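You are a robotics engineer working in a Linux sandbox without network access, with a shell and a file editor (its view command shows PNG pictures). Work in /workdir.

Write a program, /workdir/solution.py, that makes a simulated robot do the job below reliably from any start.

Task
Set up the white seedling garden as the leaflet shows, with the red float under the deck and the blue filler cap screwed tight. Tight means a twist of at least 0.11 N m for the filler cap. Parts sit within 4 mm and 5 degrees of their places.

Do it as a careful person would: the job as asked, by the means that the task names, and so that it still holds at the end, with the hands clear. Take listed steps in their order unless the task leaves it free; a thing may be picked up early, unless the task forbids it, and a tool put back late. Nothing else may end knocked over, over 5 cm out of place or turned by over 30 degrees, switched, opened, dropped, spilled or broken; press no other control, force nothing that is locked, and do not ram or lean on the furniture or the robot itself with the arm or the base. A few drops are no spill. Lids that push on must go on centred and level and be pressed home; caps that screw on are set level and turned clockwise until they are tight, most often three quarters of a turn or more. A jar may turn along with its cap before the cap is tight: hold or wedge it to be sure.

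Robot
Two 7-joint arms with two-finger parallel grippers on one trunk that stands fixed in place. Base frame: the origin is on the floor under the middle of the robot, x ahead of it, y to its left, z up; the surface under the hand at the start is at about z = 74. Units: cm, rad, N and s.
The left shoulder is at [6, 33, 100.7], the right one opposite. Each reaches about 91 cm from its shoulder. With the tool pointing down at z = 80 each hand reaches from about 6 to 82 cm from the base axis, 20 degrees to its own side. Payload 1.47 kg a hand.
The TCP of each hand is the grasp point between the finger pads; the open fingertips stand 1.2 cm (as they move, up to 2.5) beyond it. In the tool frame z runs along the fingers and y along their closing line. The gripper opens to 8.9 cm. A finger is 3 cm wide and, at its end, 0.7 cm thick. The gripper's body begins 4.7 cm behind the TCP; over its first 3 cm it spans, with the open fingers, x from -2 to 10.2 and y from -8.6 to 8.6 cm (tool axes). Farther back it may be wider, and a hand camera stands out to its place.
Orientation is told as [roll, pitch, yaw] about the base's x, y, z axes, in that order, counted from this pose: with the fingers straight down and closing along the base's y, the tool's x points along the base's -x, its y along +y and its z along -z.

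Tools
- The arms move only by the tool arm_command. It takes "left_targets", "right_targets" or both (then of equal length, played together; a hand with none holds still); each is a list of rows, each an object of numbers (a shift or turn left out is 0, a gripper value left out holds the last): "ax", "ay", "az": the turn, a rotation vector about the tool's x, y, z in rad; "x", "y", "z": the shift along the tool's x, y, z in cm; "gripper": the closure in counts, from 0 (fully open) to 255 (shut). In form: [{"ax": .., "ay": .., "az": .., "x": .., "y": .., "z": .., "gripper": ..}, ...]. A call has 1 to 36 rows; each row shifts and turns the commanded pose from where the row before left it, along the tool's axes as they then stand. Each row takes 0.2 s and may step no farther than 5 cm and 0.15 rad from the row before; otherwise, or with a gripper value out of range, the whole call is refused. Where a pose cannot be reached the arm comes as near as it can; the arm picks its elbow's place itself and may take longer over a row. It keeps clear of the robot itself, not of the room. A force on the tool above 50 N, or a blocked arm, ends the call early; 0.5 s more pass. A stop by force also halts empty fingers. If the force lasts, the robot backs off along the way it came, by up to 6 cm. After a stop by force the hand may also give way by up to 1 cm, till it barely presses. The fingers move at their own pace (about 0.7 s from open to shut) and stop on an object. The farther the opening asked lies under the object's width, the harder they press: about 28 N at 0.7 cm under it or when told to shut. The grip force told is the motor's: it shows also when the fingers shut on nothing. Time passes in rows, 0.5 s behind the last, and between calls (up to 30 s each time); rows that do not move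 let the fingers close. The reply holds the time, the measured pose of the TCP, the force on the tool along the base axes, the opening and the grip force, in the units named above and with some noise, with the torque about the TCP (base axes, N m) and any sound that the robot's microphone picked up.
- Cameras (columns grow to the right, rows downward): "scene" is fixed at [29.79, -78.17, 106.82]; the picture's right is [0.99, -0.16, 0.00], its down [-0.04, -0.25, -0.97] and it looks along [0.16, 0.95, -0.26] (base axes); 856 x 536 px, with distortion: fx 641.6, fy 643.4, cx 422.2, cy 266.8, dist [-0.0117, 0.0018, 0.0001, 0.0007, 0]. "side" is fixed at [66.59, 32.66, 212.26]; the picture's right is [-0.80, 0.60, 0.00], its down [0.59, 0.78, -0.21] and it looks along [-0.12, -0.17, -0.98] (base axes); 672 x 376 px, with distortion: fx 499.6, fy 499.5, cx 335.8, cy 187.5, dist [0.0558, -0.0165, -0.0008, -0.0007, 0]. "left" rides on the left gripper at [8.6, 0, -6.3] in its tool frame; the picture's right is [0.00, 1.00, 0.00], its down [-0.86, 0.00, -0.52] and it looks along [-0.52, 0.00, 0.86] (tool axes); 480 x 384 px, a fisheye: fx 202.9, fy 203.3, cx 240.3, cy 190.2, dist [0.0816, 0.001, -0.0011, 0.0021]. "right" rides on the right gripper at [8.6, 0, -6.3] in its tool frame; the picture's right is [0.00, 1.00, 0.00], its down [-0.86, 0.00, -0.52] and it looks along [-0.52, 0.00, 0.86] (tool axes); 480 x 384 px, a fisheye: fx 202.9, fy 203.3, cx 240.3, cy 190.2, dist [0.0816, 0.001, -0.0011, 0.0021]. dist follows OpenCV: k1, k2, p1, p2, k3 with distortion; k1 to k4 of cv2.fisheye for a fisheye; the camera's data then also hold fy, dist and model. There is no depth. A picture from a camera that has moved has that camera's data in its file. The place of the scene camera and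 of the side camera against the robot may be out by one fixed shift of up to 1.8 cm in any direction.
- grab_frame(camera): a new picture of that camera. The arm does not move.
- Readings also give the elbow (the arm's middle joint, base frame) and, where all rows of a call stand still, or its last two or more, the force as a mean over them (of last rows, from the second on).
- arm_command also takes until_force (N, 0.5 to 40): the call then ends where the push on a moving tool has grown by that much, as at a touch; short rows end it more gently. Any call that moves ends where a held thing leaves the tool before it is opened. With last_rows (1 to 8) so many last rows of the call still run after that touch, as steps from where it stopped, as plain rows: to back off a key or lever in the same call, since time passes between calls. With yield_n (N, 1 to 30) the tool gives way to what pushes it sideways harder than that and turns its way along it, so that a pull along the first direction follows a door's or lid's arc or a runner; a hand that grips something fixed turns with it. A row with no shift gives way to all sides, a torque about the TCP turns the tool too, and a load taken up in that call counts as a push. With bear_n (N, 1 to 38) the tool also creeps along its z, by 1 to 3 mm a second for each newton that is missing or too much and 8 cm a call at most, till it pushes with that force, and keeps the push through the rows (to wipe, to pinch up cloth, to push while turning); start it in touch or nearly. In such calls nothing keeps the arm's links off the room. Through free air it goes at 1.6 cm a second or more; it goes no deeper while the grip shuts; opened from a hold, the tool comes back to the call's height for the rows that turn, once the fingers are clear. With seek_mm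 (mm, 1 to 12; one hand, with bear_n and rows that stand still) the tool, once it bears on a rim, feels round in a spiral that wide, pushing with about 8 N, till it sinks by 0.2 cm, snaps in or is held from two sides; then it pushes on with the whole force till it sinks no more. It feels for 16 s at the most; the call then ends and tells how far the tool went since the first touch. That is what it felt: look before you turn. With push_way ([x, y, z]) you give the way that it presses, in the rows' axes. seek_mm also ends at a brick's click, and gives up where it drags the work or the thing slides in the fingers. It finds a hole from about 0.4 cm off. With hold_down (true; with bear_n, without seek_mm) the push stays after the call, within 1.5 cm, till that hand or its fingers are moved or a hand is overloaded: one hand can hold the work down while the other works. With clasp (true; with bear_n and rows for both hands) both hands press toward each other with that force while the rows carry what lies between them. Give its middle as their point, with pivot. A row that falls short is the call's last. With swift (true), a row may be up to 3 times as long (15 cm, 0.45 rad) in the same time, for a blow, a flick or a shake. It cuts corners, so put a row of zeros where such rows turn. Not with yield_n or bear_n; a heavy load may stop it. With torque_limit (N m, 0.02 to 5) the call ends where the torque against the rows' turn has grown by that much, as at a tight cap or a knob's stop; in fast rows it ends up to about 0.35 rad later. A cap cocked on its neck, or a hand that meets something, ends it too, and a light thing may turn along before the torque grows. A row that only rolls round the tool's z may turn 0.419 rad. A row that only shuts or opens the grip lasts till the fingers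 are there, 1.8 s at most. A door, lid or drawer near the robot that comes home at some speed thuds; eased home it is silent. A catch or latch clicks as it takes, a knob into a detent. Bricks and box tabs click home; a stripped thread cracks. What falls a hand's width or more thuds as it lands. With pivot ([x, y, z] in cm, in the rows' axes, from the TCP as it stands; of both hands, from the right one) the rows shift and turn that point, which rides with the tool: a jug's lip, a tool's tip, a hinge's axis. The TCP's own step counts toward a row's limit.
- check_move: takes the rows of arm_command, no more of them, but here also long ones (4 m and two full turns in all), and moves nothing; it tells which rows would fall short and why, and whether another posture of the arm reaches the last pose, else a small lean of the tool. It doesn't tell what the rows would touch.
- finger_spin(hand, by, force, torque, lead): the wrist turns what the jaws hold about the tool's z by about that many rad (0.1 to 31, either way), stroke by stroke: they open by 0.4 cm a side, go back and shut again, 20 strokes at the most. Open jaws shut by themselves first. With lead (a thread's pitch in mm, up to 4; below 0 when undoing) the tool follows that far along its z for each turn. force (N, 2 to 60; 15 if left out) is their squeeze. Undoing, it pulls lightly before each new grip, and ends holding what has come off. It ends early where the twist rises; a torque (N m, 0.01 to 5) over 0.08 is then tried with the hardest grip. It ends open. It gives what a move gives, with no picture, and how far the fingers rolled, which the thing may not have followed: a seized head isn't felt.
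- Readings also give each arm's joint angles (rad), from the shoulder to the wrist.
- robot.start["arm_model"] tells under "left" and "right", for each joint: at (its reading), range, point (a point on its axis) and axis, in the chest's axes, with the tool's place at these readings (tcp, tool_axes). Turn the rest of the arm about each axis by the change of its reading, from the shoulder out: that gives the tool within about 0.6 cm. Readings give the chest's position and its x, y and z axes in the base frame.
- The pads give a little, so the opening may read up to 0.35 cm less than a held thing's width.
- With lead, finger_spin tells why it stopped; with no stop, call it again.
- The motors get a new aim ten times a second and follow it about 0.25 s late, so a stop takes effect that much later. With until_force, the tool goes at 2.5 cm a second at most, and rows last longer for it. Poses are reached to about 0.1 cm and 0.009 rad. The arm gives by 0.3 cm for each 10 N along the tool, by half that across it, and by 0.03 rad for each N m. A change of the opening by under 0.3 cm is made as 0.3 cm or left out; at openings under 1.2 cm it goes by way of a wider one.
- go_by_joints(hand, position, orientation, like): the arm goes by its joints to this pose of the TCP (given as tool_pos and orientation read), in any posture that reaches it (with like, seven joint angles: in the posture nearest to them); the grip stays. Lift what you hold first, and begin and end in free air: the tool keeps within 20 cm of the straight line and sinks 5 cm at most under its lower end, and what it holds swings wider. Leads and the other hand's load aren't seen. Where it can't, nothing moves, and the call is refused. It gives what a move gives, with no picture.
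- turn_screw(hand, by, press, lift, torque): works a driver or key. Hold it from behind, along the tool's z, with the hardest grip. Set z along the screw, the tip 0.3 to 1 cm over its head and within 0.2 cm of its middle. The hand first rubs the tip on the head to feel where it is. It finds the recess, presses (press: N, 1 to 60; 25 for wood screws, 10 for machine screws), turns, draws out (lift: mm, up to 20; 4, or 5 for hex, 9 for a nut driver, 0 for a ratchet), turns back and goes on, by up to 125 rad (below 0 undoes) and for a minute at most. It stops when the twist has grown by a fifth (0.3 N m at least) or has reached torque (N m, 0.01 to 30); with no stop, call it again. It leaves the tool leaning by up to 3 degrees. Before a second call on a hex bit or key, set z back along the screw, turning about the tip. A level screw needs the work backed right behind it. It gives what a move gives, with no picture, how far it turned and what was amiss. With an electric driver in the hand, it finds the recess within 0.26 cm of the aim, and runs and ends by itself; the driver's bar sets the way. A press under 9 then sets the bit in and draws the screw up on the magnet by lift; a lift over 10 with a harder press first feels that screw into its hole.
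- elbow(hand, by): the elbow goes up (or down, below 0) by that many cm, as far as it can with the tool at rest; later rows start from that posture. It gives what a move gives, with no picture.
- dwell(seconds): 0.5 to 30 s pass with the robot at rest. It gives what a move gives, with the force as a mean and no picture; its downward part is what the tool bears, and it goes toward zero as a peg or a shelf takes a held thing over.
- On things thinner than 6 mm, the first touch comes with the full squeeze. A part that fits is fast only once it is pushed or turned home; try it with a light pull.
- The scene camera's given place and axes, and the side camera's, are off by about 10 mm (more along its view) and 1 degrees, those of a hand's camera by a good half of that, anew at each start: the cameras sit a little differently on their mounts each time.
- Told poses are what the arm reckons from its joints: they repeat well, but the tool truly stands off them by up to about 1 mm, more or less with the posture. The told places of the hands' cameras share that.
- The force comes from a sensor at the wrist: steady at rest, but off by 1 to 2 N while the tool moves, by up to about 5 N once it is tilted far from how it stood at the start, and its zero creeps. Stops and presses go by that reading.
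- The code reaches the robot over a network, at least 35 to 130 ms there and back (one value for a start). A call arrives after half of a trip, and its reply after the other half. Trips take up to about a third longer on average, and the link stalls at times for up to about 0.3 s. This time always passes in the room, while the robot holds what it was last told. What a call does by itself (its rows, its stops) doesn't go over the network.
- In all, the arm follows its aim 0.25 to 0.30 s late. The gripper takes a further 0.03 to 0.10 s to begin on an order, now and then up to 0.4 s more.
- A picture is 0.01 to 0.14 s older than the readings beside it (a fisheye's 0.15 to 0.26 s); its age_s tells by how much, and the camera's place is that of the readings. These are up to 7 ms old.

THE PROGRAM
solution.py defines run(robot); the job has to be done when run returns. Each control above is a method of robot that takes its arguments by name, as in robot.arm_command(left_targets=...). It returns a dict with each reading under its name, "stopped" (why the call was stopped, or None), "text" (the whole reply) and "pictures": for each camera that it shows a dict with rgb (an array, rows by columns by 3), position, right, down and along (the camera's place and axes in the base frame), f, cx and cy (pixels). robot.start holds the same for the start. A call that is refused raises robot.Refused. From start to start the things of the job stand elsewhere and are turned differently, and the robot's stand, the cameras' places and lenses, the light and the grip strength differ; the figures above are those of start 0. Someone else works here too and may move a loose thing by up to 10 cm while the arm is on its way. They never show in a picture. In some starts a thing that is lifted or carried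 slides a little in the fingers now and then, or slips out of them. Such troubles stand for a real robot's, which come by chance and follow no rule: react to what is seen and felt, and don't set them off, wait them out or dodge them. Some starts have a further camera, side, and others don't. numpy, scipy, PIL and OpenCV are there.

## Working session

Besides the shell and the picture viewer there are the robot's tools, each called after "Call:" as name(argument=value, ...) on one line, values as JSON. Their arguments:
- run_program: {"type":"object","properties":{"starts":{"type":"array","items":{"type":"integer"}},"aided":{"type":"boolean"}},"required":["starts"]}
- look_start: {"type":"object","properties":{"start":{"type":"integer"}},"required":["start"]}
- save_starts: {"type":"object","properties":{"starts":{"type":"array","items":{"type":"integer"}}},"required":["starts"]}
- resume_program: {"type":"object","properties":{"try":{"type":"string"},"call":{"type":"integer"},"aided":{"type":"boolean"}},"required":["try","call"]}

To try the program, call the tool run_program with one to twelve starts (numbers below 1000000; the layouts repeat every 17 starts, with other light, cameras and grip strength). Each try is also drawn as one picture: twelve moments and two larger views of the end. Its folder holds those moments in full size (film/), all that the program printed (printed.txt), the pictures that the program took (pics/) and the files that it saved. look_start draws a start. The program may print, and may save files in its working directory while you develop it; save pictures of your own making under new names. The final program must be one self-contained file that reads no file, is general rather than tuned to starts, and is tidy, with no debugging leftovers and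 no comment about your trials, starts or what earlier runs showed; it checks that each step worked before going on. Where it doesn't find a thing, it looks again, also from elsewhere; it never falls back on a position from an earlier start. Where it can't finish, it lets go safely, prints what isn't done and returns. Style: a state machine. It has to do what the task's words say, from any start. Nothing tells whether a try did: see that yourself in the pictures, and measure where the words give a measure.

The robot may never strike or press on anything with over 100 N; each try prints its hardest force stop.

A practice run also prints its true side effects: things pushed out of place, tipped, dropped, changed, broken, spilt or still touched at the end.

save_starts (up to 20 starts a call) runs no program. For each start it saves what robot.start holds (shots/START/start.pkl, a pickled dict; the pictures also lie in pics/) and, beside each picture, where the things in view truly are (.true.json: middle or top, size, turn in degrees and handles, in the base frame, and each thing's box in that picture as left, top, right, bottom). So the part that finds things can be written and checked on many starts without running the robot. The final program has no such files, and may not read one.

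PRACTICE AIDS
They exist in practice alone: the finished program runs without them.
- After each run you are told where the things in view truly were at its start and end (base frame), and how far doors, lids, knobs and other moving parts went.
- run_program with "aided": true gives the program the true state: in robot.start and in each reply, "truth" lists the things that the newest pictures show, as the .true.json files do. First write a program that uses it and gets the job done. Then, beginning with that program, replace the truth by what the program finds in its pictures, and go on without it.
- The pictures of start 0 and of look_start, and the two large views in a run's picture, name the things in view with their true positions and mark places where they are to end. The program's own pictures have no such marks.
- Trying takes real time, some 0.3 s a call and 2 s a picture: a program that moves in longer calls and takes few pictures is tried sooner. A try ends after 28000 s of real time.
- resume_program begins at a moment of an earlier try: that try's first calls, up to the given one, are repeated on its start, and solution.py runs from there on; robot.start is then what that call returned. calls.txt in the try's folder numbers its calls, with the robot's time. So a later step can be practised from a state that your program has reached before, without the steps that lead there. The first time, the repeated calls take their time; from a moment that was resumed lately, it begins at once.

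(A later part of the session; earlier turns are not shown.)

```bash
cd /workdir && cat src/g_hand.py
```

```text
# ---------------------------------------------------------------- moving a hand

CAMERA_SPOT, CAMERA_LEAN = np.array([8.65, 0.0, -6.3]), 0.544
CAMERA_SIGHT = turn((0, -CAMERA_LEAN, 0)) @ UP
GRIP_COUNTS = ((0.0, 0.6, 1.2, 2.6, 4.68, 6.81, 8.89), (255, 240, 220, 180, 120, 60, 0))
MOST_ROWS, GIVE, LOOKING_OPENING = 36, 0.06, 8.0
SLANT_CHOICES, SLANT_COSTS = np.array([0, -0.25, 0.2, -0.5]), (0, 0.2, 0.4, 3)
JOINT_REACH = np.array([1, 1, 1, 1, 0.5, 0.5, 0.2])
# Things of no known kind stand no higher than this.
CLUTTER = TABLE + 7.2


def rows_between(start, goal, step=4.0):
    """The rows of arm_command that lead straight from one pose to another."""
    spin = turn_of(inverse(start) @ goal)
    shift = start[:3, :3].T @ (goal - start)[:3, 3]
    count = min(int(max(norm(shift) / step, norm(spin) / 0.13)) + 1, MOST_ROWS)
    values = [np.r_[turn(-spin * k / count) @ shift, spin] / count for k in range(count)]
    return [dict(zip(("x", "y", "z", "ax", "ay", "az"), row.tolist())) for row in values]


class Hand:
    """One arm with its gripper and camera."""

    def __init__(self, room, side):
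        self.room, self.side, self.riders = room, side, []
        self.arm = Arm(room.readings, side)
        self.home, self.aim, self.trail = self.joints, self.frame, [self.joints]
        self.correction, self.doubt, self.wood = np.eye(4), 0.8, np.zeros(3)

    def reading(self, name):
        return np.array(self.room.readings[f"{self.side}_{name}"], float)

    @property
    def other(self):
        return self.room.hands[self.side == "left"]

    @property
    def frame(self):
        rotation = Rotation.from_euler("xyz", self.reading("orientation")).as_matrix()
        return pose(self.reading("tool_pos"), rotation @ TOOL_DOWN)

    @property
    def joints(self):
        return self.reading("joint angles")

    @property
    def opening(self):
        return float(self.reading("gripper_width"))

    @property
    def grips(self):
        """Whether the fingers press on something."""
        return self.opening > 0.15 and self.reading("grip_force") > 5

    def beads(self, opening=None):
        return np.vstack([PALM_BEADS, finger_beads(self.opening if opening is None else opening)])

    def solids(self, joints):
        centres, radii = self.arm.spheres(joints[None], self.beads()[::2])
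        return [peg(r, z - r, z + r, x, y) for (x, y, z), r in zip(centres[0], radii)]

    # Planning

    def gaps(self, joints, obstacles, spheres):
        """How far each sphere of the arm and hand keeps from the obstacles, in each posture."""
        centres, radii = self.arm.spheres(joints, spheres)
        gaps = obstacles.distance(centres) - radii
        own = len(self.arm.bulk)
        trunk = Bodies([peg(9, 0, self.arm.shoulder[2] + 6, *self.arm.shoulder[:2])])
        gaps[:, own:] = np.minimum(gaps[:, own:], trunk.distance(centres[:, own:]) - radii[own:])
        return gaps

    def postures(self, strokes, obstacles, spheres):
        """For each stroke, a row of tool poses, the cost and first posture of its best way."""
        strokes, ways = np.asarray(strokes), len(ELBOW_OFFSETS)
        goals, offsets = np.repeat(strokes, ways, axis=0), np.tile(ELBOW_OFFSETS, len(strokes))
        near = norm(strokes[..., :3, 3] - WRIST * strokes[..., :3, 2] - self.arm.shoulder) < 72.5
        lowest = strokes[:, np.argmin(strokes[0, :, 2, 3])]
        clear = obstacles.distance(carry(lowest, spheres[:, :3])) > spheres[:, 3]
        alive = np.flatnonzero(np.repeat(near.all(axis=1) & clear.all(axis=1), ways))
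        costs, first = 0.02 * np.abs(offsets), self.arm.seeds(goals[:, 0])
        joints, own = first[alive], len(self.arm.bulk)
        for k in range(goals.shape[1]):
            if not len(alive):
                break
            joints, good = self.arm.solve(goals[alive, k], joints, None if k else offsets[alive])
            if not k:
                first[alive] = joints
                costs[alive] += 0.04 * np.abs(joints - self.joints).sum(axis=1)
            gaps = self.gaps(joints, obstacles, spheres)
            cramped = np.maximum(1 - gaps[:, :own].min(axis=1) / 4, 0) ** 2
            cramped += np.maximum(1 - gaps[:, own:].min(axis=1) / 1.0, 0) ** 2
            cramped += np.maximum(1 - self.arm.slack(joints) / 0.5, 0) ** 2
            cramped += np.maximum(1 - np.abs(joints[:, 5]) / 0.4, 0) ** 2
            costs[alive] += 3 * cramped / goals.shape[1]
            good &= gaps.min(axis=1) > 0
            alive, joints = alive[good], joints[good]
        costs[np.setdiff1d(np.arange(len(costs)), alive)] = np.inf
        best = np.argmin(costs.reshape(-1, ways), axis=1) + ways * np.arange(len(strokes))
        return costs[best], first[best]

    def swing_room(self, centre, sense, spheres, obstacles):
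        """How far the tool can turn about the upright line through a point, up to half a turn."""
        joints, about = self.joints[None], pose(centre)
        for angle in sense * np.arange(1, 22) * 0.15:
            goal = about @ upright(0, 0, 0, angle) @ inverse(about) @ self.frame
            joints, good = self.arm.solve(goal[None], joints)
            if not good[0] or self.gaps(joints, obstacles, spheres).min() < 0:
                break
        return angle - sense * 0.15

    def lifted(self, joints):
        """Postures with the tool raised, and drawn in a little where the arm is stretched."""
        tool = self.arm.tools(joints[None])[0]
        inward = (self.arm.shoulder - tool[:3, 3]) * (1, 1, 0)
        inward = unit(inward) * np.clip((norm(inward) - 55) / 40, 0, 0.4)
        found = []
        for height in (4, 8, 13, 19, 26):
            goal = pose(height * (UP + inward * (height > 4))) @ tool
            (joints,), (good,) = self.arm.solve(goal[None], joints[None])
            found += [joints] * bool(good)
        return found

    def detours(self, start, goal):
        """High postures between two others, with the elbow in all its places, and the way back."""
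        middle = self.arm.tools((start + goal)[None] / 2)[0]
        points = [(*middle[:2, 3], middle[2, 3] + 8), (42, 20 * self.arm.sign, TABLE + 40)]
        tools = np.repeat([pose(point, middle[:3, :3]) for point in points], len(ELBOW_OFFSETS), 0)
        joints, _ = self.arm.solve(tools, self.arm.seeds(tools), np.tile(ELBOW_OFFSETS, 2))
        joints[:, 6] = (start[6] + goal[6]) / 2
        return [*joints[self.arm.slack(joints) > 0.12], *self.trail[-5:-1] * (not self.riders)]

    def leg(self, start, goal):
        """Postures from one to another; with a load they keep it level and on a straight line."""
        ends = self.arm.tools(np.array([start, goal]))
        count = int(norm((ends[1] - ends[0])[:3, 3]) / 12 + np.abs(goal - start)[:6].max()) + 1
        shares = np.linspace(0, 1, 1 + (count if self.riders else 1))[:, None]
        joints = start + shares * (goal - start)
        if len(joints) > 2:
            tools, wanted = self.arm.tools(joints), ends[0] + shares[..., None] * (ends[1] - ends[0])
            for tool, between in zip(tools, wanted):
                upward = tool[:3, :3] @ unit(between[2, :3])
                tool[:] = pose(between[:3, 3], turn(np.cross(upward, UP)) @ tool[:3, :3])
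            solved, good = self.arm.solve(tools[1:-1], joints[1:-1])
            joints[1:-1][good] = solved[good]
        return joints

    def sweep(self, postures):
        """The postures that the arm passes; None if the tool would stray or sag on the way."""
        passed = []
        for start, goal in zip(postures, postures[1:]):
            shares = np.linspace(0, 1, 4 + int(np.abs(goal - start) @ JOINT_REACH / 0.04))[:, None]
            passed.append(start + shares * (goal - start))
            path = self.arm.tools(passed[-1])[:, :3, 3]
            if (norm(path - path[0] - shares * (path[-1] - path[0])).max() > 15
                    or path[:, 2].min() < min(path[0, 2], path[-1, 2]) - 3.5):
                return None
        return np.vstack(passed)

    def route(self, goal):
        """The postures to stop at on the way to a goal posture."""
        start, spheres = self.joints, self.beads()
        for load in self.riders:
            spheres = np.vstack([spheres, beads(load.solids(self.frame))])
        near, wide = self.room.obstacles(self), self.room.obstacles(self, floor=CLUTTER)
        ends = self.gaps(np.array([start, goal]), near, spheres)
        wanted = np.r_[np.zeros(len(self.arm.bulk)), np.full(len(spheres), 1.2)]
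        sides = [[start] + self.lifted(start), [goal] + self.lifted(goal), self.detours(start, goal)]
        nodes = np.vstack(sides)
        side = np.repeat([0, 1, 2], [len(postures) for postures in sides])
        spans = np.abs(nodes[:, None] - nodes) @ JOINT_REACH
        places = self.arm.tools(nodes)[:, :3, 3]
        lengths, last, legs = spans + 0.3, len(sides[0]), {}

        def passable(a, b):
            legs[a, b] = self.leg(nodes[a], nodes[b])
            joints = self.sweep(legs[a, b])
            short = norm((places[a] - places[b])[:2]) < 4 and spans[a, b] < 0.3
            local = short or side[a] == side[b] < 2
            allowed = np.min([wanted] + [ends[k] - 0.3 for k in {side[a], side[b]} - {2}
                                         if local or {a, b} & {0, last}], axis=0)
            obstacles = near if local else wide
            return joints is not None and (self.gaps(joints, obstacles, spheres) > allowed).all()

        while True:
            _, before = dijkstra(lengths, indices=last, return_predecessors=True)
            stops = [0]
            while stops[-1] not in (last, -9999):
                stops.append(before[stops[-1]])
            if stops[-1] != last:
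                raise Unreachable(f"the {self.side} arm has no clear way")
            for a, b in zip(stops, stops[1:]):
                if (a, b) not in legs and not passable(a, b):
                    lengths[a, b] = lengths[b, a] = np.inf
                    break
            else:
                return np.vstack([legs[pair][1:] for pair in zip(stops, stops[1:])])

    # Acting

    def go(self, joints):
        """Go straight to a posture; a way that the robot won't take at once is taken in halves."""
        tool = self.arm.tools(joints[None])[0]
        angles = Rotation.from_matrix(tool[:3, :3] @ TOOL_DOWN).as_euler("xyz")
        try:
            stopped = self.room.call("go_by_joints", hand=self.side, position=tool[:3, 3].tolist(),
                                     orientation=angles.tolist(), like=joints.tolist())
        except self.room.robot.Refused:
            if np.abs(joints - self.joints).max() < 0.4:
                raise
            self.go((self.joints + joints) / 2)
            return self.go(joints)
        self.aim = tool
        self.trail.append(joints)
        if stopped or self.riders and not self.grips:
            raise Setback(f"the {self.side} arm was stopped, or lost its load, on its way")

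    def travel(self, goal):
        """Go to a posture through free air."""
        for joints in self.route(goal):
            self.go(joints)

    def command(self, rows, **options):
        """Play rows; tells why they were cut short, if they were."""
        stopped = self.room.call("arm_command", **{self.side + "_targets": rows}, **options)
        if stopped or "bear_n" in options:
            self.aim = self.frame
        return stopped

    def shift(self, goal, step=4.0, **options):
        """Move the tool straight to a pose."""
        miss = inverse(self.frame) @ self.aim
        start = self.aim if norm(miss[:3, 3]) + 20 * norm(turn_of(miss)) < 0.25 else self.frame
        self.aim = goal
        return self.command(rows_between(start, goal, step), **options)

    def swing(self, centre, angle, step, **options):
        """Turn the tool about the upright line through a point."""
        count = min(int(abs(angle) / step) + 1, MOST_ROWS)
        row = dict(zip(("ax", "ay", "az"), (self.frame[2, :3] * angle / count).tolist()))
        pivot = carry(inverse(self.frame), centre).tolist()
        self.aim = upright(*centre, angle) @ pose(-centre) @ self.aim
        return self.command([row] * count, pivot=pivot, **options)

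    def bearing(self, force):
        """The options that make the tool push straight down with a force."""
        return {"bear_n": force, "push_way": (-self.frame[2, :3]).tolist()}

    def twist(self, centre):
        """The mean torque on the tool about the upright line through a point."""
        self.room.call("dwell", seconds=0.5)
        lever = (self.frame[:3, 3] - centre) / 100
        return (self.reading("torque") + np.cross(lever, self.reading("wrist_force")))[2]

    def press(self, force, **options):
        self.command([{"z": 0.0}] * 8, **self.bearing(force), **options)

    def ease(self):
        """Take the strain of a push off the arm, so that it won't sink when the fingers open."""
        self.command(rows_between(self.frame, raised(self.frame, GIVE * self.reading("wrist_force")[2])))
        self.aim = self.frame

    def set_opening(self, opening):
        self.command([{"gripper": int(round(np.interp(opening, *GRIP_COUNTS)))}])

    def picture(self):
        self.room.call("dwell", seconds=0.5)
        return View(self, self.room.robot.grab_frame(camera=self.side)["pictures"][self.side])

    def look_at(self, point, distance, bearing, slant):
        """Take a picture of a point, looking along about this bearing and this far off upright."""
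        tools = []
        for heading, lean in product(bearing + np.array([0, -0.3, 0.3]), slant + SLANT_CHOICES):
            rotation = turn(heading * UP) @ turn((0, CAMERA_LEAN - lean, 0)) @ TOOL_DOWN
            tools.append([pose(point - rotation @ (CAMERA_SPOT + distance * CAMERA_SIGHT), rotation)])
        obstacles = self.room.obstacles(self, floor=CLUTTER)
        costs, joints = self.postures(tools, obstacles, self.beads(FULL_OPENING) + (0, 0, 0, 1.5))
        scenery = opaque(self.room.scenery())
        costs += [4 * scenery.hide(carry(tool, CAMERA_SPOT), point)[0] for tool, in tools]
        costs += np.tile(SLANT_COSTS, 3)
        if np.isinf(costs.min()):
            raise Unreachable(f"the {self.side} camera can't be brought into place")
        self.travel(joints[np.argmin(costs)])
        if self.opening < LOOKING_OPENING - 0.3:
            self.set_opening(LOOKING_OPENING)
        return self.picture()

    def look_round(self, point, distance, bearings, slant=0.55):
        """Pictures of a point from each of the bearings that the hand can take."""
        views = []
        for bearing in bearings:
            with suppress(Unreachable):
                views.append(self.look_at(np.array(point), distance, bearing, slant))
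        return views

    def rest(self):
        """Go out of the other hand's way."""
        y = min(32, self.room.wall - 22) if self.side == "left" else -46
        if norm(self.frame[:3, 3] - (30, y, 114)) > 2:
            tools = [[upright(30, y, 114, yaw) @ pose(rotation=TOOL_DOWN)] for yaw in range(6)]
            costs, joints = self.postures(tools, self.room.obstacles(self), self.beads())
            self.travel(joints[np.argmin(costs)])
        self.home = self.joints
```

```bash
cd /workdir && cat src/i_plan.py
```

```text
# ---------------------------------------------------------------- the leaflet's steps

# A part goes to its seat on the part of an earlier step, its base. It comes in from lead above
# the seat. It is pressed home with push, after feeling round by seek if it lands on a rim. Where
# the fingers don't fit it is let go at drop above the seat, and from up to fall if it has slid.
# It is in once its height is right to within play. A long part hides its base from the camera.
Step = namedtuple("Step", "name kind base seat lead push seek drop fall play long",
                  defaults=(0, 0, 0, 0, 0.4, False))
PLACES = ("at the float's end", "in the middle", "at the cap's end")


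def in_holes(kind, z, lead, **options):
    return [Step(f"{kind.name} {place}", kind, "deck", pose((x, HOLE_Y, z)), lead, **options)
            for place, x in zip(PLACES, HOLE_XS)]


STAGES = [
    [Step("float", FLOAT, "tank", pose((STEM_X, HOLE_Y, FLOOR)), 1.7, drop=0.1, fall=1.5, play=0.8)],
    [Step("deck", DECK, "tank", pose((0, 0, LEDGE)), 2.7, push=6, long=True)],
    [Step("filler cap", CAP, "deck", pose((NECK_X, HOLE_Y, 0.65)), 1.6, push=7, seek=4, drop=0.7)],
    in_holes(CUP, PLATE - 3.75, 3.75, drop=0.8, fall=3.0, play=1.5),
    in_holes(PLUG, PLATE - 3.35, 4.6, drop=0.7, fall=6.0, play=1.9),
    in_holes(DOME, PLATE + 0.4, 3.0, push=7, seek=4),
    [Step(kind.name, kind, "deck", upright(x, RAIL_Y, 0.7, np.pi / 2), 1.2, push=5)
     for kind, x in zip(MARKERS, HOLE_XS)],
    [Step(f"post {place}", POST, "tank", pose((x, 0, 3.0)), 3.5, push=8, seek=4, play=1.7)
     for place, x in zip(PLACES[::2], (-SOCKET_X, SOCKET_X))],
    [Step("lamp bar", BAR, "tank", pose((0, 0, 18.3)), 1.7, push=8, seek=4, long=True)]]


def aside(kind, seat):
    """A step of no stage, that puts a part down so that it can be gripped anew."""
    return Step(kind.name, kind, None, seat, 0, drop=0.1, fall=5.0)


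def places_aside(room, part):
    """Steps that stand or lay the part on a free spot of the table, the steadier way first."""
    kind, steps = part.kind, []
    for lean in (0, LYING)[:len(kind.leans)] if 0 in kind.leans else (LYING, 0):
        model = Thing(kind, resting(kind, lean, TABLE))
        rest = pose(model.middle * (-1, -1, 0)) @ model.frame
        for x, y, _ in room.free_spots(part, norm((model.outline - model.middle)[:, :2]).max()):
            steps += [aside(kind, pose((x, y, 0)) @ spin @ rest) for spin in spins(4 if lean else 1)]
    return steps


# ---------------------------------------------------------------- choosing a grip

# A tool that is tilted about its closing line reaches farther, and can stand a lying part up.
# Above zero the camera is on top.
TILTS = (0.0, 0.15, -0.15, 0.3, -0.3, 0.38, -0.38, 0.45, -0.45, 0.52, 0.6, 0.69, 0.78, 0.9)
RIGHTING_TILTS = (0.0, 0.3, -0.3, 0.6, -0.6, 0.8, 1.0, 1.15)
# To press on a part: the tool's tilt, and how far from their middle the shut fingers touch it.
PRESSES = [(0, 1.1), (0, -1.1)] + [(tilt, 1.3 * np.sign(tilt)) for tilt in TILTS]
PICK_RISE, RELEASE_ROOM, SLIDES = 9.0, 0.8, (5.0, 10.0, 16.0)
LEANING, TOPPLED = 0.12, 0.6

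# hold is the tool's pose in the part's frame. With a slide, the part is only drawn so far. Once
# a plan is under way, the hand may come closer to things by leeway than it was planned to.
Plan = namedtuple("Plan", "part step hand grip hold slide leeway", defaults=(None, 0))
# A straight way down to a part, or a seat, at frame; joints is the posture at its top.
Way = namedtuple("Way", "cost frame joints")


def hold_of(grip, tilt):
    """The tool's pose with the fingers' lowest corner at the grip's point."""
    level = unit(np.cross(grip.closing, UP))
    heading = np.c_[level, grip.closing, np.cross(level, grip.closing)]
    rotation = heading @ turn((0, tilt, 0)) @ TOOL_DOWN
    tip = grip.point + heading @ (-0.85 * np.sin(tilt), 0, 1.5 * abs(np.sin(tilt)))
    return pose(tip - fingertip(grip.width) * rotation[:, 2], rotation)


def holds_for(part):
    """The costs, grips and holds with which a part can be taken as it stands, leans or lies."""
    lean = lean_of(part.frame)
    holds = [(3 * abs(tilt) + grip.cost, grip, hold_of(grip, tilt))
             for tilt in TILTS for grip in part.kind.grips if lean < TOPPLED]
    for grip in part.kind.pinches if lean > LEANING else []:
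        waist, closing = carry(part.frame, grip.point), part.frame[:3, :3] @ grip.closing
        deep = np.clip(waist[2] - part.floor - 0.25, -0.1, 1.2)
        for depth, sign, tilt in product({deep, min(deep, 0.3)}, (1, -1), RIGHTING_TILTS):
            if abs(closing[2]) < 0.55:
                point = part.middle if tilt and part.lies_flat else waist
                pinch = grip._replace(point=point - depth * UP, closing=sign * closing)
                hold = inverse(part.frame) @ hold_of(pinch, tilt)
                slant = 1.5 * np.arccos(np.clip(-hold[2, 2], -1, 1)) ** 2 + 2 * max(0, -hold[2, 0])
                holds.append((grip.cost + 2 * (deep - depth + 1) + abs(tilt) + slant, grip, hold))
    return sorted(holds, key=lambda option: option[0])


def descent(rise):
    return np.outer((1, 0.6, 0.3, 0), rise * UP)


def best_way(plan, frames, path, openings, obstacles):
    """The best of the frames, all alike, at which the hand can follow a path with its hold.

    On the neck, the cap needs a little room to turn anticlockwise and much to turn clockwise.
    """
    strokes = [[pose(offset) @ frame @ plan.hold for offset in path] for frame in frames]
    spheres = np.vstack([PALM_BEADS] + [finger_beads(opening) for opening in openings])
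    costs, joints = plan.hand.postures(strokes, obstacles, spheres - (0, 0, 0, plan.leeway))
    if plan.part.kind is CAP and frames[0][2, 3] > TABLE + LEDGE:
        free = np.cumprod([np.roll(np.isfinite(costs), k) for k in range(-1, 9)], axis=0)
        costs += np.where(free[3], 0.4 * np.sum(free == 0, axis=0), np.inf)
    best = np.argmin(costs)
    return Way(costs[best], frames[best], joints[best])


def likenesses(kind, frame):
    """The frames at which a thing looks the same to a hand that comes from above."""
    return [frame @ spin for spin in spins(kind.places if abs(frame[2, 2]) > np.cos(TOPPLED) else 1)]


def way_to_part(plan, obstacles):
    path = descent(PICK_RISE)
    if plan.slide is not None:
        path = np.vstack([path, plan.slide / 2, plan.slide + path[::-2]])
    frames = likenesses(plan.part.kind, plan.part.frame)
    return best_way(plan, frames, path, (plan.grip.opening, plan.grip.width), obstacles)


def way_to_seat(plan, obstacles):
    step, seat = plan.step, plan.hand.room.seat_of(plan.step)
    rise = max(step.lead + 3, step.drop + 2, TABLE + RIM + 3 - seat[2, 3]) - step.drop
    frames = likenesses(step.kind, raised(seat, step.drop))
    return best_way(plan, frames, descent(rise), [plan.grip.width + RELEASE_ROOM], obstacles)


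def plan_for(room, part, step):
    """The hand and hold that serve best both to take the part and to seat it, or None."""
    if step.base and 0 in part.kind.leans and lean_of(part.frame) > TOPPLED:
        return None
    best, least = None, np.inf
    obstacles = {hand: room.obstacles(hand, [part], later=True) for hand in room.hands}
    for (cost, grip, hold), hand in product(holds_for(part), room.hands):
        plan = Plan(part, step, hand, grip, hold)
        cost += max(0, -hand.arm.sign * part.frame[1, 3]) / 20
        for way in (way_to_part, way_to_seat):
            cost += way(plan, obstacles[hand]).cost if cost + 0.5 < least else np.inf
        if cost < least:
            best, least = plan, cost
    return best


def plan_from(frame, room, part, steps):
    """Whether the part could be taken to one of the steps' seats if it were at the frame."""
    start, part.frame = part.frame, frame
    found = any(plan_for(room, part, step) for step in steps)
    part.frame = start
    return found


def plan_to_slide(room, part, helps):
    """A plan to slide a part over the table, under the shut fingers, to a frame that helps."""
    start, outline = part.frame, part.outline[::5]
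    others = Bodies(room.scenery([part]) + [block(2 * room.top[0, 0] + 4, 400, 0, 300)])
    obstacles = {hand: room.obstacles(hand, [part], later=True) for hand in room.hands}
    top = np.r_[part.middle[:2], outline[:, 2].max()]
    headings = [upright(0, 0, 0, yaw_of(start)) @ spin for spin in spins(4)]
    for length, bearing in product(SLIDES, np.pi + np.array([0, -0.5, 0.5, -1, 1, -1.6, 1.6])):
        slide, best, least = length * turn(bearing * UP)[:, 0], None, np.inf
        gaps = others.distance(outline + np.linspace(0, slide, int(4 * length))[:, None]).min(axis=1)
        if gaps.min() < min(gaps[0], 0.5) - 0.2 or not helps(pose(slide) @ start):
            continue
        for hand, (tilt, corner), heading in product(room.hands, PRESSES, headings):
            grip = Grip(top - corner * heading[:3, 0], heading[:3, 1], 0, 0)
            plan = Plan(part, None, hand, grip, inverse(start) @ hold_of(grip, tilt), slide)
            cost = 3 * abs(tilt) + abs(corner)
            cost += way_to_part(plan, obstacles[hand]).cost if cost < least else np.inf
            if cost < least:
                best, least = plan, cost
        if best:
            return best
    return None


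def plan_to_draw(room, part, steps):
    """A plan to slide a flat or fallen part to where it can be taken, or None."""
    if (part.kind in (CAP, BAR) or lean_of(part.frame) > TOPPLED) and part.floor < TABLE + 0.3:
        return plan_to_slide(room, part, lambda frame: plan_from(frame, room, part, steps))
    return None


def plan_to_clear(room, part):
    """A plan to slide the lamp bar away from a part that lies close by it, or None."""
    def is_clear(frame):
        return Bodies(placed(frame, BAR.solids)).distance(part.outline).min() > 5

    for bar in room.things:
        if bar.kind is BAR and bar is not part and not bar.base and not is_clear(bar.frame):
            return plan_to_slide(room, bar, is_clear)
    return None


def plans_for(room, options):
    """Plans, or None in their stead, for pairs of a step and a part; the most direct come first."""
    yield from (plan_for(room, part, step) for step, part in options)
    yield from (plan_to_draw(room, part, [step]) for step, part in options)
    for step, part in options:
        asides = places_aside(room, part)
        for plan in filter(None, (plan_for(room, part, target) for target in asides)):
            righted = [other for other in asides if lean_of(other.seat) < lean_of(plan.step.seat) - 1]
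            if plan_from(plan.step.seat, room, part, [step] + righted * (0 in part.kind.leans)):
                yield plan
        yield plan_to_draw(room, part, asides)
        yield plan_to_clear(room, part)
```

```bash
cd /workdir && for d in runs/04[046]_start* runs/032_start* runs/04[23]_start*; do s=${d##*start}; [ -f $d/trace.txt ] || continue; awk '/TIGHTEN/{f=1} /RELEASE/{if(f){exit}} f' $d/trace.txt > /tmp/t.txt; n=$(grep -c torque_limit /tmp/t.txt); [ $n -gt 7 ] && echo "$d layout $((s%17)) strokes $n $(grep 'APPROACH.*cap ' $d/trace.txt | head -1)"; done; sed -n 1,140p src/d_parts.py
```

```text
runs/040_start154 layout 1 strokes 22 [127] APPROACH t=192 filler cap [ 38.14 -41.72] right tilt 0.00
runs/040_start163 layout 10 strokes 33 [128] APPROACH t=206 filler cap [ 37.18 -29.68] right tilt 0.00
runs/040_start168 layout 15 strokes 31 [128] APPROACH t=194 filler cap [ 42.28 -33.43] right tilt 0.00
runs/044_start202 layout 15 strokes 29 [128] APPROACH t=199 filler cap [ 42.3  -33.44] right tilt 0.00
runs/044_start203 layout 16 strokes 15 [127] APPROACH t=207 filler cap [ 39.3  -42.03] right tilt 0.00
runs/046_start236 layout 15 strokes 29 [128] APPROACH t=201 filler cap [ 42.14 -33.42] right tilt 0.00
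runs/032_start117 layout 15 strokes 29 [128] APPROACH t=204 filler cap [ 42.29 -33.28] right cost 0.4 tilt 0.00
runs/032_start118 layout 16 strokes 14 [127] APPROACH t=192 filler cap [ 39.5 -42.1] right cost 0.4 tilt 0.00
runs/032_start120 layout 1 strokes 24 [127] APPROACH t=203 filler cap [ 38.06 -41.93] right cost 0.4 tilt 0.00
runs/043_start185 layout 15 strokes 29 [128] APPROACH t=203 filler cap [ 42.2 -33.5] right tilt 0.00
runs/043_start186 layout 16 strokes 13 [127] APPROACH t=195 filler cap [ 39.21 -42.07] right tilt 0.00
runs/043_start188 layout 1 strokes 24 [127] APPROACH t=197 filler cap [ 37.9  -42.03] right tilt 0.00

# ---------------------------------------------------------------- the parts

# Colours as log(red / green), log(green / blue) and 0.3 log(brightness), less the table's.
COLOURS = {
    "white": (-0.23, -0.28, 0.1), "slate": (-0.37, -0.25, -0.14), "black": (-0.17, -0.24, -0.45),
    "brown": (0.13, 0.15, -0.42), "clear": (-0.17, -0.2, 0.07), "red": (1.0, -0.12, -0.17),
    "blue": (-0.7, -0.84, -0.05), "green": (-0.57, 0.38, -0.12), "purple": (0.1, -0.75, -0.15),
    "yellow": (0.0, 1.15, -0.08), "steel": (-0.2, -0.22, 0.0), "bright": (-0.25, -0.33, 0.3)}

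# The fingertips reach down to point and close along a line over width, starting from opening.
# A grip with a cost is a second choice.
Grip = namedtuple("Grip", "point closing width opening cost", defaults=(0,))
# The least share of a thing's edges that must show where it stood, at its seat, and elsewhere;
# and where it stood, of those edges that lie across it.
Least = namedtuple("Least", "stayed seated found crosswise", defaults=(0.3, 0.4, 0.55, 0))
# A kind looks the same in so many places in one turn about its z; ROUND stands for any turn.
# It can rest on a floor when turned about its y by any of its leans. Once it has toppled, it is
# taken by a pinch about a point.
Kind = namedtuple("Kind", "name solids edges places grips leans pinches least tell",
                  defaults=(1, (), (0,), (), Least(), None))
# A tell bears out a part whose edges could be mistaken. Of its points that face a camera, a
# share above low must have tints that pass the test, and a share above high leaves no doubt.
Tell = namedtuple("Tell", "points normals test low high")
ROUND, LYING, INVERTED = 24, np.pi / 2, np.pi

HOLE_XS, HOLE_Y, RAIL_Y = (-6.8, 0.0, 6.8), 1.2, -3.8
STEM_X, NECK_X, SOCKET_X = -12.2, 12.2, 16.3
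PLATE, RAIL_TOP, NECK_TOP = 0.4, 1.9, 2.2
FOOT, FLOOR, LEDGE, RIM, SOCKET_TOP = 0.2, 0.55, 6.0, 7.07, 6.57

WELL = Kind("well", [peg(1.6, FLOOR, 2.0, STEM_X, HOLE_Y)],
            [prism(None, circle(1.6, STEM_X, HOLE_Y, 24), 0.5, 2.0, spacing=0.2)])

TANK = Kind(
    "tank",
    [block(30, 11, RIM, RIM, colour="white"), block(30, 11, 0, FLOOR), *WELL.solids]
    + [block(29.6, 0.7, 0, RIM, y=y) for y in (-5.15, 5.15)]
    + [block(0.7, 10.6, 0, RIM, x) for x in (-14.65, 14.65)]
    + [peg(1.37, 0, SOCKET_TOP, x) for x in (-SOCKET_X, SOCKET_X)]
    + [peg(1.37, SOCKET_TOP, SOCKET_TOP, x, colour="white") for x in (-SOCKET_X, SOCKET_X)]
    + [block(30, 0.5, RIM, RIM, y=y, colour="white") for y in (-5.3, 5.3)],
    [prism("white", oblong(30, 11, corner=0.4), FOOT, RIM), *WELL.edges]
    + [prism("white", circle(1.37, x, 0, 24), FOOT, SOCKET_TOP) for x in (-SOCKET_X, SOCKET_X)])

DECK = Kind(
    "deck",
    [block(29.3, 10.3, 0, PLATE, colour="slate"), block(18.6, 1.25, PLATE, RAIL_TOP, y=RAIL_Y),
     peg(1.45, PLATE, NECK_TOP, NECK_X, HOLE_Y)],
    [prism("slate", oblong(29.3, 10.3), 0, PLATE),
     prism("slate", circle(0.7, STEM_X, HOLE_Y, 16), 0, PLATE, hole=True),
     painted("black", circle(1.05, NECK_X, HOLE_Y, 24), NECK_TOP)]
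    + [prism("slate", circle(2.15, x, HOLE_Y), 0, PLATE, hole=True) for x in HOLE_XS]
    + [painted("black", oblong(2.55, 0.6, x, RAIL_Y), RAIL_TOP) for x in HOLE_XS],
    grips=[Grip((x, RAIL_Y, 1.2), closing, 1.25, 3.0, 0.1 * abs(x)) for x in (0, -3.4, 3.4)
           for closing in (LEFT, -LEFT)], least=Least(0.54, 0.58, 0.6, 0.54))

FLOAT = Kind(
    "float", [peg(1.2, 0, 1.75, colour="red"), peg(0.3, 1.75, 8.1, colour="red")],
    [lathe("red", [(1.2, 0), (1.2, 1.75)]), lathe("red", [(0.3, 1.75), (0.3, 8.1)], spacing=0.25)],
    ROUND, [Grip((0, 0, 5.9), LEFT, 0.6, 2.6)], (0, LYING, 1.71),
    [Grip((0, 0, 6.0), LEFT, 0.6, 2.6), Grip((0, 0, 0.9), LEFT, 2.4, 4.0, 2)])

# A cap's mouth looks darker than its top.
CAP = Kind(
    "cap", [peg(1.76, 0, 1.77, colour="blue")],
    [lathe("blue", [(1.76, 0), (1.76, 1.77)]), painted(None, circle(1.5), 0, (0, INVERTED, 0))],
    ROUND, [Grip((0, 0, 0.7), LEFT, 3.5, 5.2)], (0, LYING, INVERTED),
    [Grip((0, 0, 1.6), LEFT, 3.5, 5.2), Grip((0, 0, 0.9), UP, 1.77, 3.4, 4)],
    tell=Tell(np.c_[circle(0.8, count=12), np.zeros(12)], -UP, lambda tints: tints[:, 2] < -0.13, 0.2, 0.6))

CUP = Kind(
    "net cup",
    [peg(1.6, 0, 3.75, colour="black"), peg(1.9, 2.4, 3.75), peg(2.55, 3.75, 4.1, colour="black"),
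     peg(2.15, 4.1, 5.0)],
    [lathe("black", [(1.45, 0), (2.08, 3.8)]), lathe("black", [(2.53, 3.8), (2.53, 4.18)]),
     lathe("black", [(2.22, 4.18), (2.09, 4.98)])],
    ROUND, [Grip((0, 0, 3.1), LEFT, 5.0, 6.6), Grip((0, 0, 4.3), LEFT, 4.35, 5.9, 8)],
    (0, 1.31, INVERTED), [Grip((0, 0, 3.9), LEFT, 5.0, 6.6), Grip((0, 0, 2.5), UP, 5.0, 6.6, 4)])

PLUG = Kind(
    "plug", [peg(1.33, 0, 3.5, colour="brown"), peg(1.58, 3.5, 5.2, colour="brown"),
             peg(1.0, 5.8, 6.6, colour="green")],
    [lathe("brown", [(1.24, 0), (1.41, 2.5), (1.67, 5.17)])],
    ROUND, [Grip((0, 0, 4.2), LEFT, 3.3, 4.9)], (0, 1.49, INVERTED),
    [Grip((0, 0, 4.8), LEFT, 3.3, 4.9), Grip((0, 0, 1.5), LEFT, 2.9, 4.5, 2)],
    tell=Tell(np.c_[circle(0.6, count=12), np.full(12, 6.2)], 0.8 * UP,
              lambda tints: tints[:, 1] - tints[:, 0] > 0.25, 0.1, 0.35))

# All shows through a dome, but nothing looks dark.
SHELL = lathe("clear", [(2.53, 0), (2.5, 3.7), (2.25, 4.1), (1.7, 4.5), (0.8, 4.6)])
DOME = Kind(
    "dome", [peg(2.5, 0, 4.5, colour="clear")],
    [SHELL, prism("clear", circle(2.4), 0, 0.05, hole=True)],
    ROUND, [Grip((0, 0, 1.8), LEFT, 5.0, 6.6)], (0, LYING, INVERTED),
    [Grip((0, 0, 2.6), LEFT, 5.0, 6.6), Grip((0, 0, 2.3), UP, 4.6, 6.2, 4)], Least(seated=0.33),
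    Tell(SHELL.points, unit(SHELL.first + SHELL.second) * (SHELL.points[:, 2:] > 0.3),
         lambda tints: tints[:, 2] > -0.33, 0.8, 0.97))

MARKER_WIDTHS = ((1.5, 0), (2.1, 0.14), (2.4, 0.5), (2.4, 4.1), (2.1, 4.46), (1.5, 4.6))
MARKERS = [Kind(
    colour + " marker", [block(0.3, 2.4, 0, 4.6, colour=colour)],
    [loft(colour, [(oblong(0.27, width), z) for width, z in MARKER_WIDTHS], spacing=0.2)]
    + [painted(None, oblong(0.5, 1.8, -3.33 * side), 0.135, (0, side * LYING, 0)) for side in (1, -1)],
    2, [Grip((0, 0, 2.6), LEFT, 2.4, 3.8)], (LYING,),
    [Grip((0, 0, 3.4), LEFT, 2.4, 3.8), Grip((0, 0, 2.3), UP, 4.6, 6.0, 4),
     Grip((0, 0, 2.8), AHEAD, 0.3, 2.0, 4)])
    for colour in ("green", "purple", "yellow")]

POST = Kind(
    "post", [peg(0.7, 0, 17, colour="steel")], [lathe(None, [(0.68, 0), (0.68, 17)])],
    ROUND, [Grip((0, 0, 13.5), LEFT, 1.4, 3.2)], (LYING,),
    [Grip((0, 0, z), LEFT, 1.4, 3.2, 0.2 * abs(z - 13)) for z in (13, 15.5, 9, 4)], Least(0.3, 0.45, 0.6))

BAR = Kind(
    "lamp bar",
    [block(36.4, 4.2, 2.2, 2.2, colour="white"), block(33, 4.2, 1.7, 2.75)]
    + [peg(1.85, 0, 2.75, x) for x in (-SOCKET_X, SOCKET_X)],
    [prism("bright", oblong(36.4, 4.2, corner=1.9), 1.7, 2.75)]
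    + [prism("slate", circle(1.8, x, 0, 24), 0, 1.7) for x in (-SOCKET_X, SOCKET_X)],
    2, [Grip((x, 0, 1.5), LEFT, 4.2, 5.2, 0.1 * abs(x)) for x in (0, -3.4, 3.4)],
    least=Least(0.3, 0.45, 0.6))

# The rack's y runs from its markers to its posts.
RACK_MARKERS, RACK_POSTS = (0.0, 5.0, -5.0), ((-2.62, 11.7), (2.62, 11.7))
RACK = Kind(
    "rack",
    [block(9.9, 18, 0, 1.1, y=2.55), block(9.9, 3.9, 0, 3.8, y=11.7)]
    + [block(4.7, 1.25, 1.1, 2.4, y=y) for y in RACK_MARKERS],
    [painted(None, oblong(9.9, 18, y=2.55), 1.1), painted(None, oblong(9.9, 3.9, y=11.7), 3.8)]
    + [painted(None, oblong(4.7, 1.25, y=y), 2.4) for y in RACK_MARKERS]
    + [painted("brown", circle(0.72, x, y, 16), 3.8) for x, y in RACK_POSTS])

# A leaflet leans back, toward its stand's y.
STAND = Kind("leaflet", [block(40, 13, 0, 4, y=10)] + [
    block(length, 6, 0, 0, length / 2 - 21.15, 3.2, "white") for length in (6, 30)], [])
SHEET = Kind("sheet", [block(42.3, 0.6, 0, 30.2, y=0.3)],
             [prism("white", oblong(42.3, 0.6, y=0.3), 0, 30.2, spacing=0.8)])
SHEET_ON_STAND = pose(rotation=turn((-0.49, 0, 0)))
```

```bash
cd /workdir; cat plans.py rooms.py fake.py; cat show.py | head -60
```

```text
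"""plans.py [layouts] : offline planner check through all steps"""
from show import *
J=pickle.load(open('jobs.pkl','rb')); import builtins; SAY=[]
def print(*a,**k): builtins.print(*a,**k) if k else SAY.append(a)
def make(n):
    job=restore(Stub(),J[n][0]); job.room.bare=J[n][1]; job.mirages=[]; return job.room,job
def advance(job):
    """one planned move; returns a letter"""
    job.setbacks=0; r=job.choose()
    if r!=job.approach: return None
    if job.plan.slide is not None: job.part.frame=pose(job.plan.slide)@job.part.frame; return 'D'
    if not job.step.base:
        way=way_to_seat(job.plan,job.room.obstacles(job.hand,[job.part],later=True)); job.part.mount(None); job.part.frame=raised(way.frame,-job.step.drop); return 'U' if lean_of(way.frame)<.1 else 'L'
    job.part.mount(job.room.placed[job.step.base],job.step.seat); job.room.placed[job.step.name]=job.part; return 'S'
if __name__=='__main__':
  for n in map(int,sys.argv[1:]):
    room,job=make(n); o=f'{n}:'; t0=time.time()
    while job.open_steps():
        r=advance(job)
        if not r: o+=f' [NO {SAY[-1:]}]'; break
        p=job.plan; t=np.arcsin(p.hold[2,0])
        if abs(t)>.5 or r!='S' or job.part.kind in (CAP,BAR): o+=f" {job.part.name[:3]}{p.hand.side[0].upper()}{t*100:+.0f}{r.strip('S')}"
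    print(o,round(time.time()-t0),flush=True)
"""cache surveyed rooms of all layouts from logged surveys -> rooms.pkl"""
from show import *
out={}
for n in range(51,68):
    folder=glob.glob(f'runs/{"007" if n<63 else "020"}_start{n}')[0]
    room,V=replay(folder)
    if n>=63: V=V[:17]
    start=pickle.load(open(folder+'/log.pkl','rb'))[0][1]
    deck=Thing(DECK); tank=Thing(TANK); deck.frame=spot(deck,V,[],STANDING,((20,80),(-40,40)))[0][0]
    room.orient(deck,V[2:3],with_mount(1)); room.things.append(deck)
    room.calibrate(room.right,deck,V,1); room.calibrate(room.left,deck,V,.1); room.find_table([v for v in V if v.hand is room.left])
    miss=room.add(lambda:Thing(BAR),V)+room.add(lambda:tank,V)+room.add(loaded_rack,V); room.orient(tank,V,standing(.3))
    miss+=room.add(leaflet,V,2,((tank.frame[0,3]+5,room.top[0,1]-10),room.top[1]),yaws=np.arange(-1.8,-1.3,.05)); room.unknown=[]
    for kind,c in ((FLOAT,1),(CAP,1),(CUP,3),(PLUG,3),(DOME,3)): miss+=room.add(lambda:Thing(kind),V,c)
    out[n%17]=(start,room_state(room))
    print(n%17,[m.name for m in miss],'wall',room.wall,'tank',xyy(tank.frame).round(),*[f"{t.name} {t.frame[:2,3].round()}" for t in room.things if t.kind in (CAP,FLOAT,BAR,RACK)],flush=True)
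pickle.dump(out,open('rooms.pkl','wb'))
"""kinematic stand-in for the robot"""
import pickle, numpy as np
class Fake:
    class Refused(Exception): pass
    def __init__(s,n,ns):
        s.start=pickle.load(open(f'shots/{n}/start.pkl','rb')); s.r=dict(s.start); s.ns=ns; s.arms={h:ns['Arm'](s.start,h) for h in('left','right')}
    def setq(s,h,q):
        ns=s.ns; T=s.arms[h].tools(np.array([q]))[0]; s.r=dict(s.r)
        s.r[h+'_joint angles']=list(q); s.r[h+'_tool_pos']=T[:3,3].round(2).tolist(); s.r[h+'_orientation']=ns['Rotation'].from_matrix(T[:3,:3]@ns['TOOL_DOWN']).as_euler('xyz').tolist(); s.r['stopped']=None
    def go_by_joints(s,hand,position,orientation,like): s.setq(hand,like); return s.r
    def dwell(s,seconds): s.r['stopped']=None; return s.r
    def grab_frame(s,camera): return {'pictures':s.start['pictures']}
    def arm_command(s,**k):
        ns=s.ns; h='left' if 'left_targets' in k else 'right'; q=np.array([s.r[h+'_joint angles']]); T=s.arms[h].tools(q)[0]
        for row in k[h+'_targets']:
            T=T@ns['nudge']([row.get(a,0) for a in('x','y','z','ax','ay','az')]); q,ok=s.arms[h].solve(T[None],q); s.setq(h,q[0])
            if 'gripper' in row: s.r[h+'_gripper_width']=float(np.interp(row['gripper'],ns['GRIP_COUNTS'][1][::-1],ns['GRIP_COUNTS'][0][::-1]))
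        return s.r
"""show.py RUN pic:thing[:half] ... -> v/a.png; thing index/name in the room state of the NEXT picture (after the fits)"""
from off import *
_o=open; exec(open('dev/log.py').read().split("_view_init =")[0].replace("open('trace.txt', 'w')","sys.stdout"))
def load(run):
    L=pickle.load(open(glob.glob(f'runs/{run}*')[0]+'/log.pkl','rb')); S=pickle.load(open(glob.glob(f'runs/{run}*')[0]+'/snaps.pkl','rb'))
    s=list(S.values())[-1]; room=Room.__new__(Room); room.readings=s['start']; room.left,room.right=room.hands=[Hand(room,x) for x in HANDS]
    return L,S,room
def at(L,room,i):
    side,rd,p,st=L[i]; set_room(room,st); room.readings=rd; v=View(getattr(room,side),p); v.pic=p; return v
def whole(v,room,dots=True,gain=1.3,scale=1.5):
    im=cv2.resize((255*np.clip(v.pic['rgb']*gain/255,0,1)**.8).astype(np.uint8),None,fx=scale,fy=scale,interpolation=cv2.INTER_CUBIC); B=opaque(room.scenery())
    for t in room.things if dots else []:
        if t.kind.edges:
            for u in (v.project(visible_edges(t,v,B,True)[0])+.5)*scale-.5: cv2.circle(im,(int(u[0]*16),int(u[1]*16)),10,(255,0,255),-1,cv2.LINE_AA,4)
    return im
if __name__=='__main__':
    L,S,room=load(sys.argv[1]); ims=[]
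    for a in sys.argv[2:]:
        i=int(a.strip('n')); ims.append(whole(at(L,room,i),room,'n' not in a))
    lib.grid(ims,2 if len(ims)<5 else 3,'v/a.png',sys.argv[2:])
```

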